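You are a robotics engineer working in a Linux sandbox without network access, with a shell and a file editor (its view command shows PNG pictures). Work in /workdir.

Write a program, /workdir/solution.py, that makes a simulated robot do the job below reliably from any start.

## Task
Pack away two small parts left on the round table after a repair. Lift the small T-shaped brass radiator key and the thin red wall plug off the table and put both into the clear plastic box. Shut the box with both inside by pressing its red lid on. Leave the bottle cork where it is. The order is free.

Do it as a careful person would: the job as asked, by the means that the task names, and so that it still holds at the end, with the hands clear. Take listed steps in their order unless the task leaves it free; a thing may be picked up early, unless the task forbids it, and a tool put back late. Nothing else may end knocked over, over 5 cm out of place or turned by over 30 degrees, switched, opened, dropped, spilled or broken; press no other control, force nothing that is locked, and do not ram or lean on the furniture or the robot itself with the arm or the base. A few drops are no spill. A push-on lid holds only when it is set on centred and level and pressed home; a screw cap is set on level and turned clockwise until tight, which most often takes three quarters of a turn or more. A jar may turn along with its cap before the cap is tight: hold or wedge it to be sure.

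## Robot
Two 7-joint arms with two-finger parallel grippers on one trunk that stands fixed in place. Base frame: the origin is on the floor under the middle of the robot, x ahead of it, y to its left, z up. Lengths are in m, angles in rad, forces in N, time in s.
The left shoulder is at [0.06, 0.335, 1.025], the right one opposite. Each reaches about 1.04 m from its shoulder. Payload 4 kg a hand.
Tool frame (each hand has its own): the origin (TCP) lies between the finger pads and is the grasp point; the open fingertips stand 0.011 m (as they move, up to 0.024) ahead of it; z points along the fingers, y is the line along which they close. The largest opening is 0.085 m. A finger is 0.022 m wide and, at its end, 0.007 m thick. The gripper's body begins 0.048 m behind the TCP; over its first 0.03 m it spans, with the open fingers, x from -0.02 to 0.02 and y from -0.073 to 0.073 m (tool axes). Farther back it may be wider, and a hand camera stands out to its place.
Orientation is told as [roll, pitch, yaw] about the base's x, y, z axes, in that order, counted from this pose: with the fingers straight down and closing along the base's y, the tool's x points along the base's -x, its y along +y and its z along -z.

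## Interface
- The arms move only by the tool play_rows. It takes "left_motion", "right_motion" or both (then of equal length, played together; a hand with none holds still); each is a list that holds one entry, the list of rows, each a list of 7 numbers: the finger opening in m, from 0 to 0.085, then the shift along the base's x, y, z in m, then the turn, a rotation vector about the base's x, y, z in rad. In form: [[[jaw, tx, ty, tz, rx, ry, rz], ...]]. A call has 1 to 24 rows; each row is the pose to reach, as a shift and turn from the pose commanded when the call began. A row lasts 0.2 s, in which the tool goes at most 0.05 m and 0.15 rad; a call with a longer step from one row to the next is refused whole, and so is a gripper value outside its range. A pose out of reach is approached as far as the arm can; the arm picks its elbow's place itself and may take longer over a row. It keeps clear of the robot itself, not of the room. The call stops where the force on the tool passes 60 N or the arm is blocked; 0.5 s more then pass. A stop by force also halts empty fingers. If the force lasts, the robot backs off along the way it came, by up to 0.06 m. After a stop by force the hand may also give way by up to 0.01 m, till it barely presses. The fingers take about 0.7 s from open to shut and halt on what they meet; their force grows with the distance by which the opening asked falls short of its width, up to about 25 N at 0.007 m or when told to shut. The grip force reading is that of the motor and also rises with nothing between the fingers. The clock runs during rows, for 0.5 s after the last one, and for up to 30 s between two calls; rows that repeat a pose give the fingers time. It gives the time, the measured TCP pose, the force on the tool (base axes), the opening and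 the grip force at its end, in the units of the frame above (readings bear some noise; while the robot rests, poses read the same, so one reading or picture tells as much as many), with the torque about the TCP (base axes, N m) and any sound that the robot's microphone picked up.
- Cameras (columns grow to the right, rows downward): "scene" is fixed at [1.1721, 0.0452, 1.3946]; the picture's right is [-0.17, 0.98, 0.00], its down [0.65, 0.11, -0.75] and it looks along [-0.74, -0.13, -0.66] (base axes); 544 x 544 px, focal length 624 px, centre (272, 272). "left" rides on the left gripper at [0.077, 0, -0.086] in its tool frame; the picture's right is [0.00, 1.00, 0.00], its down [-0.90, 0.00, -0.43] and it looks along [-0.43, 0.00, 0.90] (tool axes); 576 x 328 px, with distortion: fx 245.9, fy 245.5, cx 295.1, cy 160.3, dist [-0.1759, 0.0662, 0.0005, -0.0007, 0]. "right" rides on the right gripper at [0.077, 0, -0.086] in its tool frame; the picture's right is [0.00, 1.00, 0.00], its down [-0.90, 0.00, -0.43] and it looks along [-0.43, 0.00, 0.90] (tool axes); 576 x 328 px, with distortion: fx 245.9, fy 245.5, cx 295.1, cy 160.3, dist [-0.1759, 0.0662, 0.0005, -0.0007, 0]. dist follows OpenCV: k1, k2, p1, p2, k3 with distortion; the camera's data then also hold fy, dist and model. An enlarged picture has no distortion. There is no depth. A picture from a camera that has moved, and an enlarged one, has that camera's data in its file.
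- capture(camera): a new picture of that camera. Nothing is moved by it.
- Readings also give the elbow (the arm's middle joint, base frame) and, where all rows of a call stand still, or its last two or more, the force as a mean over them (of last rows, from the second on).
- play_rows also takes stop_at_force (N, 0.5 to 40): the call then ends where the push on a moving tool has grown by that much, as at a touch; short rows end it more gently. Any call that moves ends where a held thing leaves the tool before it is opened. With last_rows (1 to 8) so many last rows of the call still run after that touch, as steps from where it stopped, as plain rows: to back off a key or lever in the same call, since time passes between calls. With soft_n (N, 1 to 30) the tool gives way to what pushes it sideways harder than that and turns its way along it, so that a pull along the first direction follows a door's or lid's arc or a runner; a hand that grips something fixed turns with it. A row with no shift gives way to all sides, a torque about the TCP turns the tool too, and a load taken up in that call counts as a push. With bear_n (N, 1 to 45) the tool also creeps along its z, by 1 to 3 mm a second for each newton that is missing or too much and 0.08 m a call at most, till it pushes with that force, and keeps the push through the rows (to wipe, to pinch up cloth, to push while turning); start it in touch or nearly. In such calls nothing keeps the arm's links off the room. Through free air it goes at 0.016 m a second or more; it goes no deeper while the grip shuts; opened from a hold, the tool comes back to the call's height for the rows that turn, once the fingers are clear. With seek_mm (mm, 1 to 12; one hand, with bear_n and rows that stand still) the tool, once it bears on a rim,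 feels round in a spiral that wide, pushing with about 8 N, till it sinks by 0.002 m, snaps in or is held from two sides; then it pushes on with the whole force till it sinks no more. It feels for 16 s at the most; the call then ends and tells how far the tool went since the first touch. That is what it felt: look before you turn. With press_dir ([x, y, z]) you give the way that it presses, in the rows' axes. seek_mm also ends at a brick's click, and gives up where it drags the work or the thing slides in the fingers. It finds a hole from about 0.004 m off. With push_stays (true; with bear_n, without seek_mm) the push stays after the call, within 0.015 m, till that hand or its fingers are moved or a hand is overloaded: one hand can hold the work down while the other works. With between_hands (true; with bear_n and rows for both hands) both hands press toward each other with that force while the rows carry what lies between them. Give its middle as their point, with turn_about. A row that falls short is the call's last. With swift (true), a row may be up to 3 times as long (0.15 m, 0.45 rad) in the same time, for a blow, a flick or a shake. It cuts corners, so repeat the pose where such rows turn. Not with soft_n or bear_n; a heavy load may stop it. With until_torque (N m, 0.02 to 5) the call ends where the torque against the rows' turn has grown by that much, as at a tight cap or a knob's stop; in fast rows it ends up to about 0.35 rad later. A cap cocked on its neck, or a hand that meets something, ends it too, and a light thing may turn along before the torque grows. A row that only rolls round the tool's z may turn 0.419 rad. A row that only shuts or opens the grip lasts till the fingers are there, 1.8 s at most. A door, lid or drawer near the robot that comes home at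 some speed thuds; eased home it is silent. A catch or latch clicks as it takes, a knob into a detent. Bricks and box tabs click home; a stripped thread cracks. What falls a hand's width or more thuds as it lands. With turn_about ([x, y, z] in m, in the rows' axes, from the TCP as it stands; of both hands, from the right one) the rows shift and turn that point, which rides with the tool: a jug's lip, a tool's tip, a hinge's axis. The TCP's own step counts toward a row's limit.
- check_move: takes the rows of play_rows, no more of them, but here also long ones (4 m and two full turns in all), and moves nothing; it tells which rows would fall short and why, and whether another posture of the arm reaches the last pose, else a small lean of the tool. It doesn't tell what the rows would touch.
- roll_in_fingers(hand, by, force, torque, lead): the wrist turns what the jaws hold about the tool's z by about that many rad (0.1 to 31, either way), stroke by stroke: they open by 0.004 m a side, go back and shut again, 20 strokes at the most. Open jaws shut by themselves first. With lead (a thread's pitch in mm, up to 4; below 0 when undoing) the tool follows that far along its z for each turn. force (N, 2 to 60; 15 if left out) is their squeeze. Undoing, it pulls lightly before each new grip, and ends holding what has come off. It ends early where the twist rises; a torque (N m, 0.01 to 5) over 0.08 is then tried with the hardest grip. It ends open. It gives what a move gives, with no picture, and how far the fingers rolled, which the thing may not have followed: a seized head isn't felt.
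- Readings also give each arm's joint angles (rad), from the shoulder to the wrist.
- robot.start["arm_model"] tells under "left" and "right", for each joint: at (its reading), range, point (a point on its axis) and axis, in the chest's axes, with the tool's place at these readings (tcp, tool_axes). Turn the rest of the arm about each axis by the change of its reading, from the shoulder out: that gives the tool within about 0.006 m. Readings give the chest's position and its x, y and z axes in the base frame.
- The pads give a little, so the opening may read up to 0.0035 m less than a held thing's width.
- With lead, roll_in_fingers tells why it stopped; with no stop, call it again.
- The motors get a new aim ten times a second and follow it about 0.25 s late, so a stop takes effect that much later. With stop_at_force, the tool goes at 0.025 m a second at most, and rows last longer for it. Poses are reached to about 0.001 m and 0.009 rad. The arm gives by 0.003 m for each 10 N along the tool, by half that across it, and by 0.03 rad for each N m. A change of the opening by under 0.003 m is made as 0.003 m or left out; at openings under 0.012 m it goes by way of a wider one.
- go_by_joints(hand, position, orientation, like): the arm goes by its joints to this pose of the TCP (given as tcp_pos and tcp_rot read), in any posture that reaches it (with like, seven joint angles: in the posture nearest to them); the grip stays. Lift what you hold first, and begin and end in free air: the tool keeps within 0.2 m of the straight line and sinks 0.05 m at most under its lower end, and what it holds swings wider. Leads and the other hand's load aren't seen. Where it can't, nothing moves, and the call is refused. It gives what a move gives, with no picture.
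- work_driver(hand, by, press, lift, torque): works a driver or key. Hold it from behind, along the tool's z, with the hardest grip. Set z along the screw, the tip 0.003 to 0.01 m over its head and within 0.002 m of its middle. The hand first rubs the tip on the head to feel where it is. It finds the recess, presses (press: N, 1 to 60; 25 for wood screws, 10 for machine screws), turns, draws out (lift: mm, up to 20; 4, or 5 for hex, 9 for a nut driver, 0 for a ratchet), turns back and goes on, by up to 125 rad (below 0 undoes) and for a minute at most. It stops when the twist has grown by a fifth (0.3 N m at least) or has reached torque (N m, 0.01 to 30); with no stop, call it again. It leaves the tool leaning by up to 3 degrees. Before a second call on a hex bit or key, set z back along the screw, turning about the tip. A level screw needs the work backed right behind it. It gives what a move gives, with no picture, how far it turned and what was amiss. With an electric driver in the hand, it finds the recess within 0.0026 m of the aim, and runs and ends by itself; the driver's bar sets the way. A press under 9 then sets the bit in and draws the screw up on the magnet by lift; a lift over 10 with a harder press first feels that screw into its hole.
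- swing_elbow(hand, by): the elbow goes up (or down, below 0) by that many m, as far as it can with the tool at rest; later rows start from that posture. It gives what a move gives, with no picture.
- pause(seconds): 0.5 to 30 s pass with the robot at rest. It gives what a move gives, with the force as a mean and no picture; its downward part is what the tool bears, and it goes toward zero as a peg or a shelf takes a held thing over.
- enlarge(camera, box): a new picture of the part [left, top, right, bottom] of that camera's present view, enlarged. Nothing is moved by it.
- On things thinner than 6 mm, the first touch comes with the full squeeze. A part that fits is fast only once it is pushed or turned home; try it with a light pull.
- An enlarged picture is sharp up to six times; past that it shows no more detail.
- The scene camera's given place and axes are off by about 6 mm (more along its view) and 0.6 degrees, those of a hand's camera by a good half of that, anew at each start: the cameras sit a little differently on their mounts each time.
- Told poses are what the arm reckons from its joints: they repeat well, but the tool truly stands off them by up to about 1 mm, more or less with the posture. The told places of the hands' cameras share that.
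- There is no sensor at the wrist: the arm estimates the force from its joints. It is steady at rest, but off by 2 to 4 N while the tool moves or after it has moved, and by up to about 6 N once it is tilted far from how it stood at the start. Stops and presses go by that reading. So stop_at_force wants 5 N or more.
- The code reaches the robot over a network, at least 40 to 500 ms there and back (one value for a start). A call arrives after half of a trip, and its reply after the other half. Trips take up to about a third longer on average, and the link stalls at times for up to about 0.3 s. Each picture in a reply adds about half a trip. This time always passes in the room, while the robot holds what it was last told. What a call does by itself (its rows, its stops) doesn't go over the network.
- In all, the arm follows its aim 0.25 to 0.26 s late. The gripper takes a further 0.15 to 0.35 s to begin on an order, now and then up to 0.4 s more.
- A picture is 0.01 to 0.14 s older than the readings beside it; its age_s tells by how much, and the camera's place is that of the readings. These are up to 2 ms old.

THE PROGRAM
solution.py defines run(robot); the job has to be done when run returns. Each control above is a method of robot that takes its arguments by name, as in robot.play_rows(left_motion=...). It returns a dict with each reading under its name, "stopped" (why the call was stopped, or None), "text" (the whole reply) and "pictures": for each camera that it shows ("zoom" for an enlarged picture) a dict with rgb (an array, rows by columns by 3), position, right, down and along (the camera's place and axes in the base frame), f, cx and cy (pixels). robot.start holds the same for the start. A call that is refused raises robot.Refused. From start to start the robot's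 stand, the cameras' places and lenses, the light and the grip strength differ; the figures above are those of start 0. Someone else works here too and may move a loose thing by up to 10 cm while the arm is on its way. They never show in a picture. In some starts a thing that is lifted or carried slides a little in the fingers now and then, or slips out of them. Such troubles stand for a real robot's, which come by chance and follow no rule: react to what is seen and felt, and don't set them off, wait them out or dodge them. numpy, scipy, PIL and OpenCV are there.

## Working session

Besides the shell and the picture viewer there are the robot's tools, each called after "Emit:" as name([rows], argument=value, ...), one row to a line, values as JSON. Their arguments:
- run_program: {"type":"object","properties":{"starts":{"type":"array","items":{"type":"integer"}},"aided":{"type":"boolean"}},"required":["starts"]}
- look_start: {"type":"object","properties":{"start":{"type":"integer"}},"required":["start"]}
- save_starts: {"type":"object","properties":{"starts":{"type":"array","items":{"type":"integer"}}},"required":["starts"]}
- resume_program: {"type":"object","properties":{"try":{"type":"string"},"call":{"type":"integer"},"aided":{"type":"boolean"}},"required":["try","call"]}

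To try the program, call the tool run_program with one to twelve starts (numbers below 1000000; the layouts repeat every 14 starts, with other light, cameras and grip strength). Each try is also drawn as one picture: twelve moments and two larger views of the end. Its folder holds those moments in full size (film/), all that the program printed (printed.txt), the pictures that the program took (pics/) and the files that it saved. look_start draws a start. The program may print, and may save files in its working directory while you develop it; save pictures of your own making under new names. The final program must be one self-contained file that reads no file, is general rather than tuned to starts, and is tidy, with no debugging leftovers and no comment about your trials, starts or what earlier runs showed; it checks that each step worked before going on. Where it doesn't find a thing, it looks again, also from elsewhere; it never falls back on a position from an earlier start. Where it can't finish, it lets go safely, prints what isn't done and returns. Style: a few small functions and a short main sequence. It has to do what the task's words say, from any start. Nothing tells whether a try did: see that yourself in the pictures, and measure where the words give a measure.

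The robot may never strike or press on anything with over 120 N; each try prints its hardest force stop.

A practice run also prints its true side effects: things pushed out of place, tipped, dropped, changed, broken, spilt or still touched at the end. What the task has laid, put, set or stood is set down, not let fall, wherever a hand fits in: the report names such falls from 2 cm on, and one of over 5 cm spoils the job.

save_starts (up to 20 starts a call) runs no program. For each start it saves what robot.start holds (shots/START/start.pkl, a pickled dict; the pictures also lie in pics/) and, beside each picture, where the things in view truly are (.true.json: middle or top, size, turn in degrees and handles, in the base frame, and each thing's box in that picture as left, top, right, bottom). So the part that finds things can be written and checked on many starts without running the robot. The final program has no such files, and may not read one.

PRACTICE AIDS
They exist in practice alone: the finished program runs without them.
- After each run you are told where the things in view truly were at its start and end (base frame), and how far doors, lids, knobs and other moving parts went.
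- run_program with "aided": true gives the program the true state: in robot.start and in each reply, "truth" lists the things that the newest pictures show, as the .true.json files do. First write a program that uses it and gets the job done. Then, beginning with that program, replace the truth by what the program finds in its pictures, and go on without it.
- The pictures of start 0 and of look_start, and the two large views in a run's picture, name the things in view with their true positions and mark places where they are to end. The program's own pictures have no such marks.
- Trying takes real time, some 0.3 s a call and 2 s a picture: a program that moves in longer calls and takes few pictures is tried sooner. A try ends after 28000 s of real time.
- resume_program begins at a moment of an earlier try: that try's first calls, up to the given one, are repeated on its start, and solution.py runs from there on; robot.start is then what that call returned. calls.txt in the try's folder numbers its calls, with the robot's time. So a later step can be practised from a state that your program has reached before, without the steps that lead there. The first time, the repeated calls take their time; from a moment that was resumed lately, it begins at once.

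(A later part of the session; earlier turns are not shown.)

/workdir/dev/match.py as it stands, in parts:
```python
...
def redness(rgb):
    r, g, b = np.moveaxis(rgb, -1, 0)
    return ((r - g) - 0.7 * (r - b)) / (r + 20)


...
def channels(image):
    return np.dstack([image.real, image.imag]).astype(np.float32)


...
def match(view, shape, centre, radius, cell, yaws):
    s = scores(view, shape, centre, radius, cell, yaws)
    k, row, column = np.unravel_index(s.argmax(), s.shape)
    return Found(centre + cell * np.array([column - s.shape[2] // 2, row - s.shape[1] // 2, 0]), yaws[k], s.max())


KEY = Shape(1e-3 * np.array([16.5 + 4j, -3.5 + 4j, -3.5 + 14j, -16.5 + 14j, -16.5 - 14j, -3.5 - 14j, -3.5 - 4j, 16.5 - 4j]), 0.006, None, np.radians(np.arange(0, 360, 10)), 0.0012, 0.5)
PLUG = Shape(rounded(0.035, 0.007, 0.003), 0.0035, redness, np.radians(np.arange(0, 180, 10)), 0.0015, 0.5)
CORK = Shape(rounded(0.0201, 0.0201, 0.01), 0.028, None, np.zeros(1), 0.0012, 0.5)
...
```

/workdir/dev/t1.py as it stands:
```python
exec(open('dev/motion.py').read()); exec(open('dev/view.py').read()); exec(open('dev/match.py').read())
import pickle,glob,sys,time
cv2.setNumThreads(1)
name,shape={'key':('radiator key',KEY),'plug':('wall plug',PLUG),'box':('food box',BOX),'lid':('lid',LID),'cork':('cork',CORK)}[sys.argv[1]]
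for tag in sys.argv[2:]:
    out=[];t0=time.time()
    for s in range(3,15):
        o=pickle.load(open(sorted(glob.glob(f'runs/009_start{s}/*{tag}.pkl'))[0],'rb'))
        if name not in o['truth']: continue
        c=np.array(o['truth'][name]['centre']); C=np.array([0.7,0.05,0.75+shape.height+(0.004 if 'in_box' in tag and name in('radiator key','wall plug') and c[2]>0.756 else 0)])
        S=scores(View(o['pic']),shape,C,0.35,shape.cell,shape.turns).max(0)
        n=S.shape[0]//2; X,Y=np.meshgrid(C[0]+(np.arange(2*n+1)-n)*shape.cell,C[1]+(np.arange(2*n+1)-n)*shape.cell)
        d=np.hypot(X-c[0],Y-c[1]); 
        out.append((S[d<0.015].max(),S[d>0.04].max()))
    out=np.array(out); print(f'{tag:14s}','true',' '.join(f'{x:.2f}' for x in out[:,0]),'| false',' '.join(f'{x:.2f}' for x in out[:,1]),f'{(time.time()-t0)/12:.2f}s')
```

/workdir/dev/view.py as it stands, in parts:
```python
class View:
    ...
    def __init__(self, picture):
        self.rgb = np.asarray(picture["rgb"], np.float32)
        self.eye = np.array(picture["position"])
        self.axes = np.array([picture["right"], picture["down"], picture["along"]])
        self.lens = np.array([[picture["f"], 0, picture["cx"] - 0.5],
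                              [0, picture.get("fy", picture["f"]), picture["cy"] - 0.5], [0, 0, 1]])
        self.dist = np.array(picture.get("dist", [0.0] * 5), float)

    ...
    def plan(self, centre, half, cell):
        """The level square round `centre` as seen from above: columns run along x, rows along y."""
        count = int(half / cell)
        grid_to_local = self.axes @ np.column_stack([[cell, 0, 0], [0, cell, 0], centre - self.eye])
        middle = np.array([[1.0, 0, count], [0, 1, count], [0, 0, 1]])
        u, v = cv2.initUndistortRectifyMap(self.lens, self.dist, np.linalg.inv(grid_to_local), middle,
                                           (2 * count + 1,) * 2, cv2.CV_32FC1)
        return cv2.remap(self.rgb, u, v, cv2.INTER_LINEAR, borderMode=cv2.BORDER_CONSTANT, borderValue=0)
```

View /tmp/m.png

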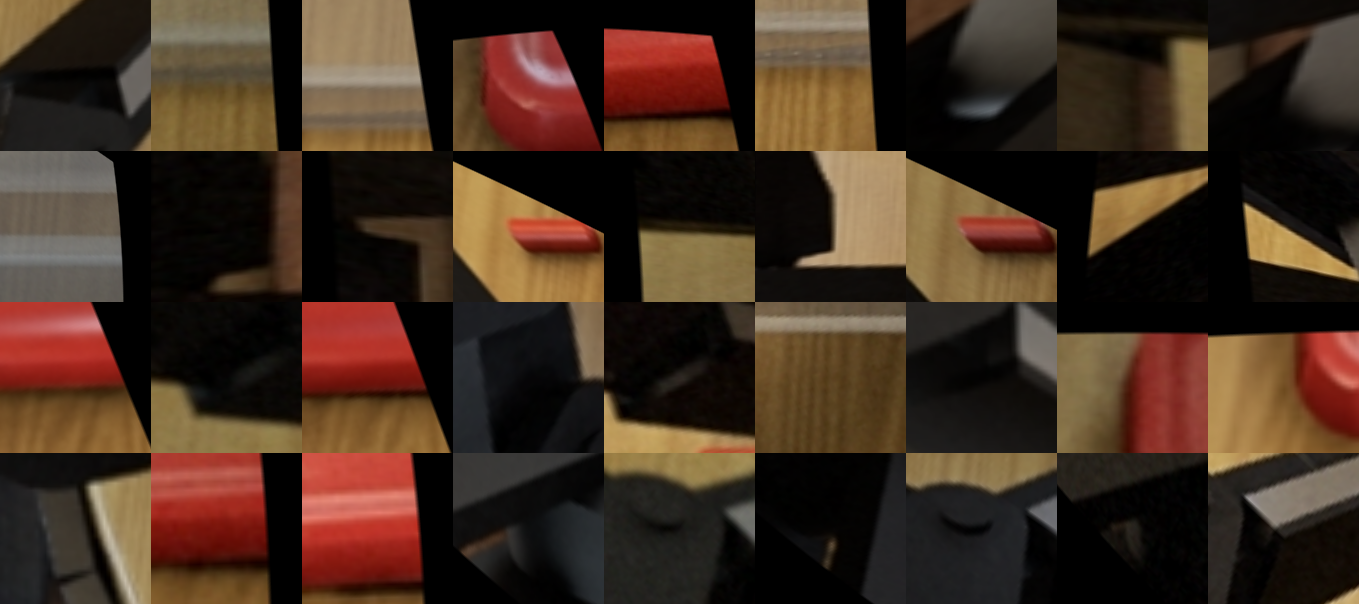

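```bash
cd /workdir && python - <<'EOF'
s=open('dev/view.py').read()
s=s.replace('''        self.eye =''','''        red, _, blue = cv2.split(cv2.blur(self.rgb, (3, 3)) / np.percentile(self.rgb[..., 0], 70))
        self.table_only = np.where(((red < 0.45) & (red - blue < 0.09))[..., None], np.float32("nan"), self.rgb)
        self.eye =''').replace("cv2.remap(self.rgb, u, v, cv2.INTER_LINEAR, borderMode=cv2.BORDER_CONSTANT, borderValue=0)","cv2.remap(self.table_only, u, v, cv2.INTER_LINEAR, borderValue=(np.nan,) * 3)")
open('dev/view.py','w').write(s)
s=open('dev/match.py').read()
s=s.replace("np.dstack([image.real, image.imag]).astype(np.float32)","np.nan_to_num(np.dstack([image.real, image.imag]).astype(np.float32))")
s=s.replace("[16.5 + 4j, -3.5 + 4j, -3.5 + 14j, -16.5 + 14j, -16.5 - 14j, -3.5 - 14j, -3.5 - 4j, 16.5 - 4j]), 0.006","[16 + 3.3j, -4 + 3.3j, -4 + 13.3j, -16 + 13.3j, -16 - 13.3j, -4 - 13.3j, -4 - 3.3j, 16 - 3.3j]), 0.004")
s=s.replace("0.0035, redness","0.0035, lambda rgb: np.maximum(redness(rgb), -0.04)")
open('dev/match.py','w').write(s)
EOF
(python -W ignore dev/t1.py key top_key pre_key low_key left_in_box right_in_box left_park scene_scene left_watch_box > /tmp/a.txt &  python -W ignore dev/t1.py plug top_key pre_plug low_plug right_in_box right_park scene_scene > /tmp/b.txt; python -W ignore dev/t1.py box left_in_box right_in_box left_watch_box left_over_box right_over_box left_park  scene_scene top_key >> /tmp/b.txt;  python -W ignore dev/t1.py cork left_in_box right_in_box left_park top_key scene_scene >>/tmp/b.txt; wait); cat /tmp/a.txt /tmp/b.txt
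```

```text
top_key        true 0.65 0.68 0.67 0.73 0.74 0.76 0.64 0.70 0.82 0.67 0.80 0.68 | false 0.37 0.36 0.32 0.37 0.35 0.34 0.36 0.36 0.34 0.38 0.37 0.38 1.11s
pre_key        true 0.70 0.64 0.73 0.64 0.58 0.64 0.70 0.67 0.56 0.60 0.66 0.65 | false 0.36 0.38 0.38 0.38 0.38 0.37 0.37 0.39 0.39 0.39 0.39 0.36 1.10s
low_key        true 0.74 0.74 0.78 0.75 0.70 0.72 0.74 0.74 0.69 0.65 0.67 0.75 | false 0.37 0.42 0.45 0.43 0.40 0.47 0.36 0.42 0.39 0.43 0.40 0.40 1.13s
left_in_box    true 0.61 0.63 0.59 0.63 0.62 0.60 0.61 0.63 0.64 0.62 0.63 0.60 | false 0.37 0.37 0.37 0.40 0.39 0.40 0.37 0.38 0.36 0.40 0.39 0.36 1.10s
right_in_box   true 0.60 0.64 0.59 0.57 0.61 0.64 0.60 0.66 0.66 0.63 0.59 0.63 | false 0.42 0.39 0.37 0.38 0.38 0.41 0.40 0.40 0.39 0.38 0.37 0.37 1.03s
left_park      true 0.58 0.59 0.42 0.52 0.62 0.56 0.63 0.48 0.50 0.47 0.59 0.60 | false 0.39 0.36 0.39 0.35 0.38 0.43 0.35 0.35 0.43 0.41 0.39 0.36 1.01s
scene_scene    true 0.73 0.53 0.70 0.42 0.53 0.72 0.80 0.62 0.61 0.57 0.45 0.43 | false 0.39 0.42 0.41 0.49 0.42 0.37 0.40 0.37 0.41 0.47 0.39 0.39 0.99s
left_watch_box true 0.68 0.75 0.69 0.65 0.65 0.69 0.76 0.72 0.65 0.72 0.69 0.65 | false 0.39 0.39 0.40 0.37 0.37 0.38 0.44 0.39 0.38 0.40 0.41 0.39 1.00s
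top_key        true 0.85 0.87 0.79 0.85 0.86 0.82 0.88 0.84 0.83 0.88 0.84 0.82 | false 0.47 0.49 0.52 0.50 0.49 0.48 0.46 0.48 0.51 0.49 0.48 0.54 0.50s
pre_plug       true 0.87 0.88 0.84 0.75 0.84 0.79 0.89 0.83 0.82 0.84 0.82 0.82 | false 0.18 0.46 0.35 0.09 0.34 0.15 0.14 0.51 0.15 0.35 0.39 0.20 0.45s
low_plug       true 0.91 0.94 0.92 0.90 0.91 0.90 0.91 0.88 0.90 0.90 0.91 0.92 | false 0.10 0.11 0.10 0.07 0.07 0.07 0.11 0.09 0.02 0.22 0.07 0.09 0.46s
right_in_box   true 0.88 0.90 0.87 0.88 0.90 0.87 0.90 0.89 0.87 0.85 0.88 0.90 | false 0.62 0.52 0.52 0.59 0.52 0.54 0.52 0.50 0.54 0.52 0.52 0.53 0.47s
right_park     true 0.81 0.83 0.75 0.75 0.81 0.75 0.85 0.80 0.74 0.71 0.76 0.79 | false 0.70 0.67 0.57 0.72 0.71 0.67 0.69 0.73 0.62 0.53 0.61 0.74 0.48s
scene_scene    true 0.87 0.87 0.80 0.88 0.84 0.77 0.88 0.87 0.89 0.87 0.84 0.88 | false 0.78 0.71 0.68 0.81 0.82 0.60 0.78 0.79 0.78 0.81 0.82 0.83 0.48s
left_in_box    true 0.98 0.98 0.94 0.93 0.94 0.90 0.98 0.95 0.88 0.94 0.96 0.94 | false 0.59 0.59 0.66 0.60 0.60 0.70 0.58 0.60 0.70 0.59 0.61 0.60 0.27s
right_in_box   true 0.99 0.96 0.92 0.95 0.94 0.86 0.98 0.93 0.84 0.93 0.94 0.90 | false 0.62 0.61 0.64 0.63 0.61 0.65 0.64 0.63 0.63 0.59 0.66 0.62 0.28s
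left_watch_box true 0.99 0.99 0.99 0.99 0.99 0.99 0.99 0.99 0.99 0.99 0.99 0.99 | false 0.60 0.59 0.59 0.62 0.60 0.60 0.60 0.60 0.67 0.58 0.61 0.60 0.27s
left_over_box  true 0.66 0.74 0.64 0.71 0.62 0.63 0.68 0.67 0.55 0.68 0.64 0.70 | false 0.55 0.40 0.55 0.62 0.40 0.53 0.51 0.46 0.54 0.39 0.52 0.58 0.26s
right_over_box true 0.65 0.67 0.40 0.62 0.67 0.41 0.67 0.64 0.36 0.61 0.39 0.61 | false 0.55 0.53 0.58 0.54 0.55 0.60 0.53 0.52 0.61 0.52 0.58 0.57 0.24s
left_park      true 0.44 0.64 0.46 0.48 0.66 0.44 0.48 0.68 0.48 0.66 0.46 0.48 | false 0.55 0.57 0.51 0.55 0.55 0.52 0.52 0.56 0.56 0.59 0.52 0.56 0.26s
scene_scene    true 0.98 0.98 0.98 0.98 0.99 0.99 0.97 0.97 0.98 0.98 0.96 0.94 | false 0.59 0.46 0.61 0.53 0.55 0.59 0.61 0.59 0.55 0.56 0.53 0.49 0.26s
top_key        true 0.36 0.39 0.46 0.39 0.39 0.45 0.40 0.41 0.47 0.41 0.48 0.39 | false 0.53 0.59 0.64 0.60 0.62 0.68 0.51 0.65 0.65 0.62 0.65 0.61 0.24s
left_in_box    true 0.74 0.63 0.70 0.51 0.55 0.69 0.65 0.59 0.70 0.49 0.72 0.59 | false 0.37 0.44 0.44 0.38 0.48 0.41 0.40 0.40 0.44 0.43 0.40 0.43 0.08s
right_in_box   true 0.19 0.08 0.00 0.12 0.12 0.00 0.18 0.12 0.00 0.07 0.00 0.17 | false 0.41 0.39 0.39 0.45 0.37 0.38 0.39 0.38 0.37 0.38 0.37 0.40 0.08s
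left_park      true 0.00 0.82 0.00 0.00 0.82 0.00 0.78 0.00 0.85 0.00 0.00 | false 0.45 0.46 0.46 0.45 0.47 0.50 0.48 0.49 0.51 0.46 0.47 0.07s
top_key        true 0.49 0.42 0.32 0.52 0.42 0.48 0.85 0.30 0.36 0.37 0.40 0.70 | false 0.52 0.55 0.49 0.53 0.54 0.50 0.55 0.53 0.49 0.52 0.50 0.51 0.08s
scene_scene    true 0.42 0.58 0.57 0.58 0.74 0.00 0.47 0.72 0.67 0.68 0.55 | false 0.51 0.54 0.41 0.40 0.38 0.43 0.42 0.46 0.40 0.45 0.43 0.07s
```

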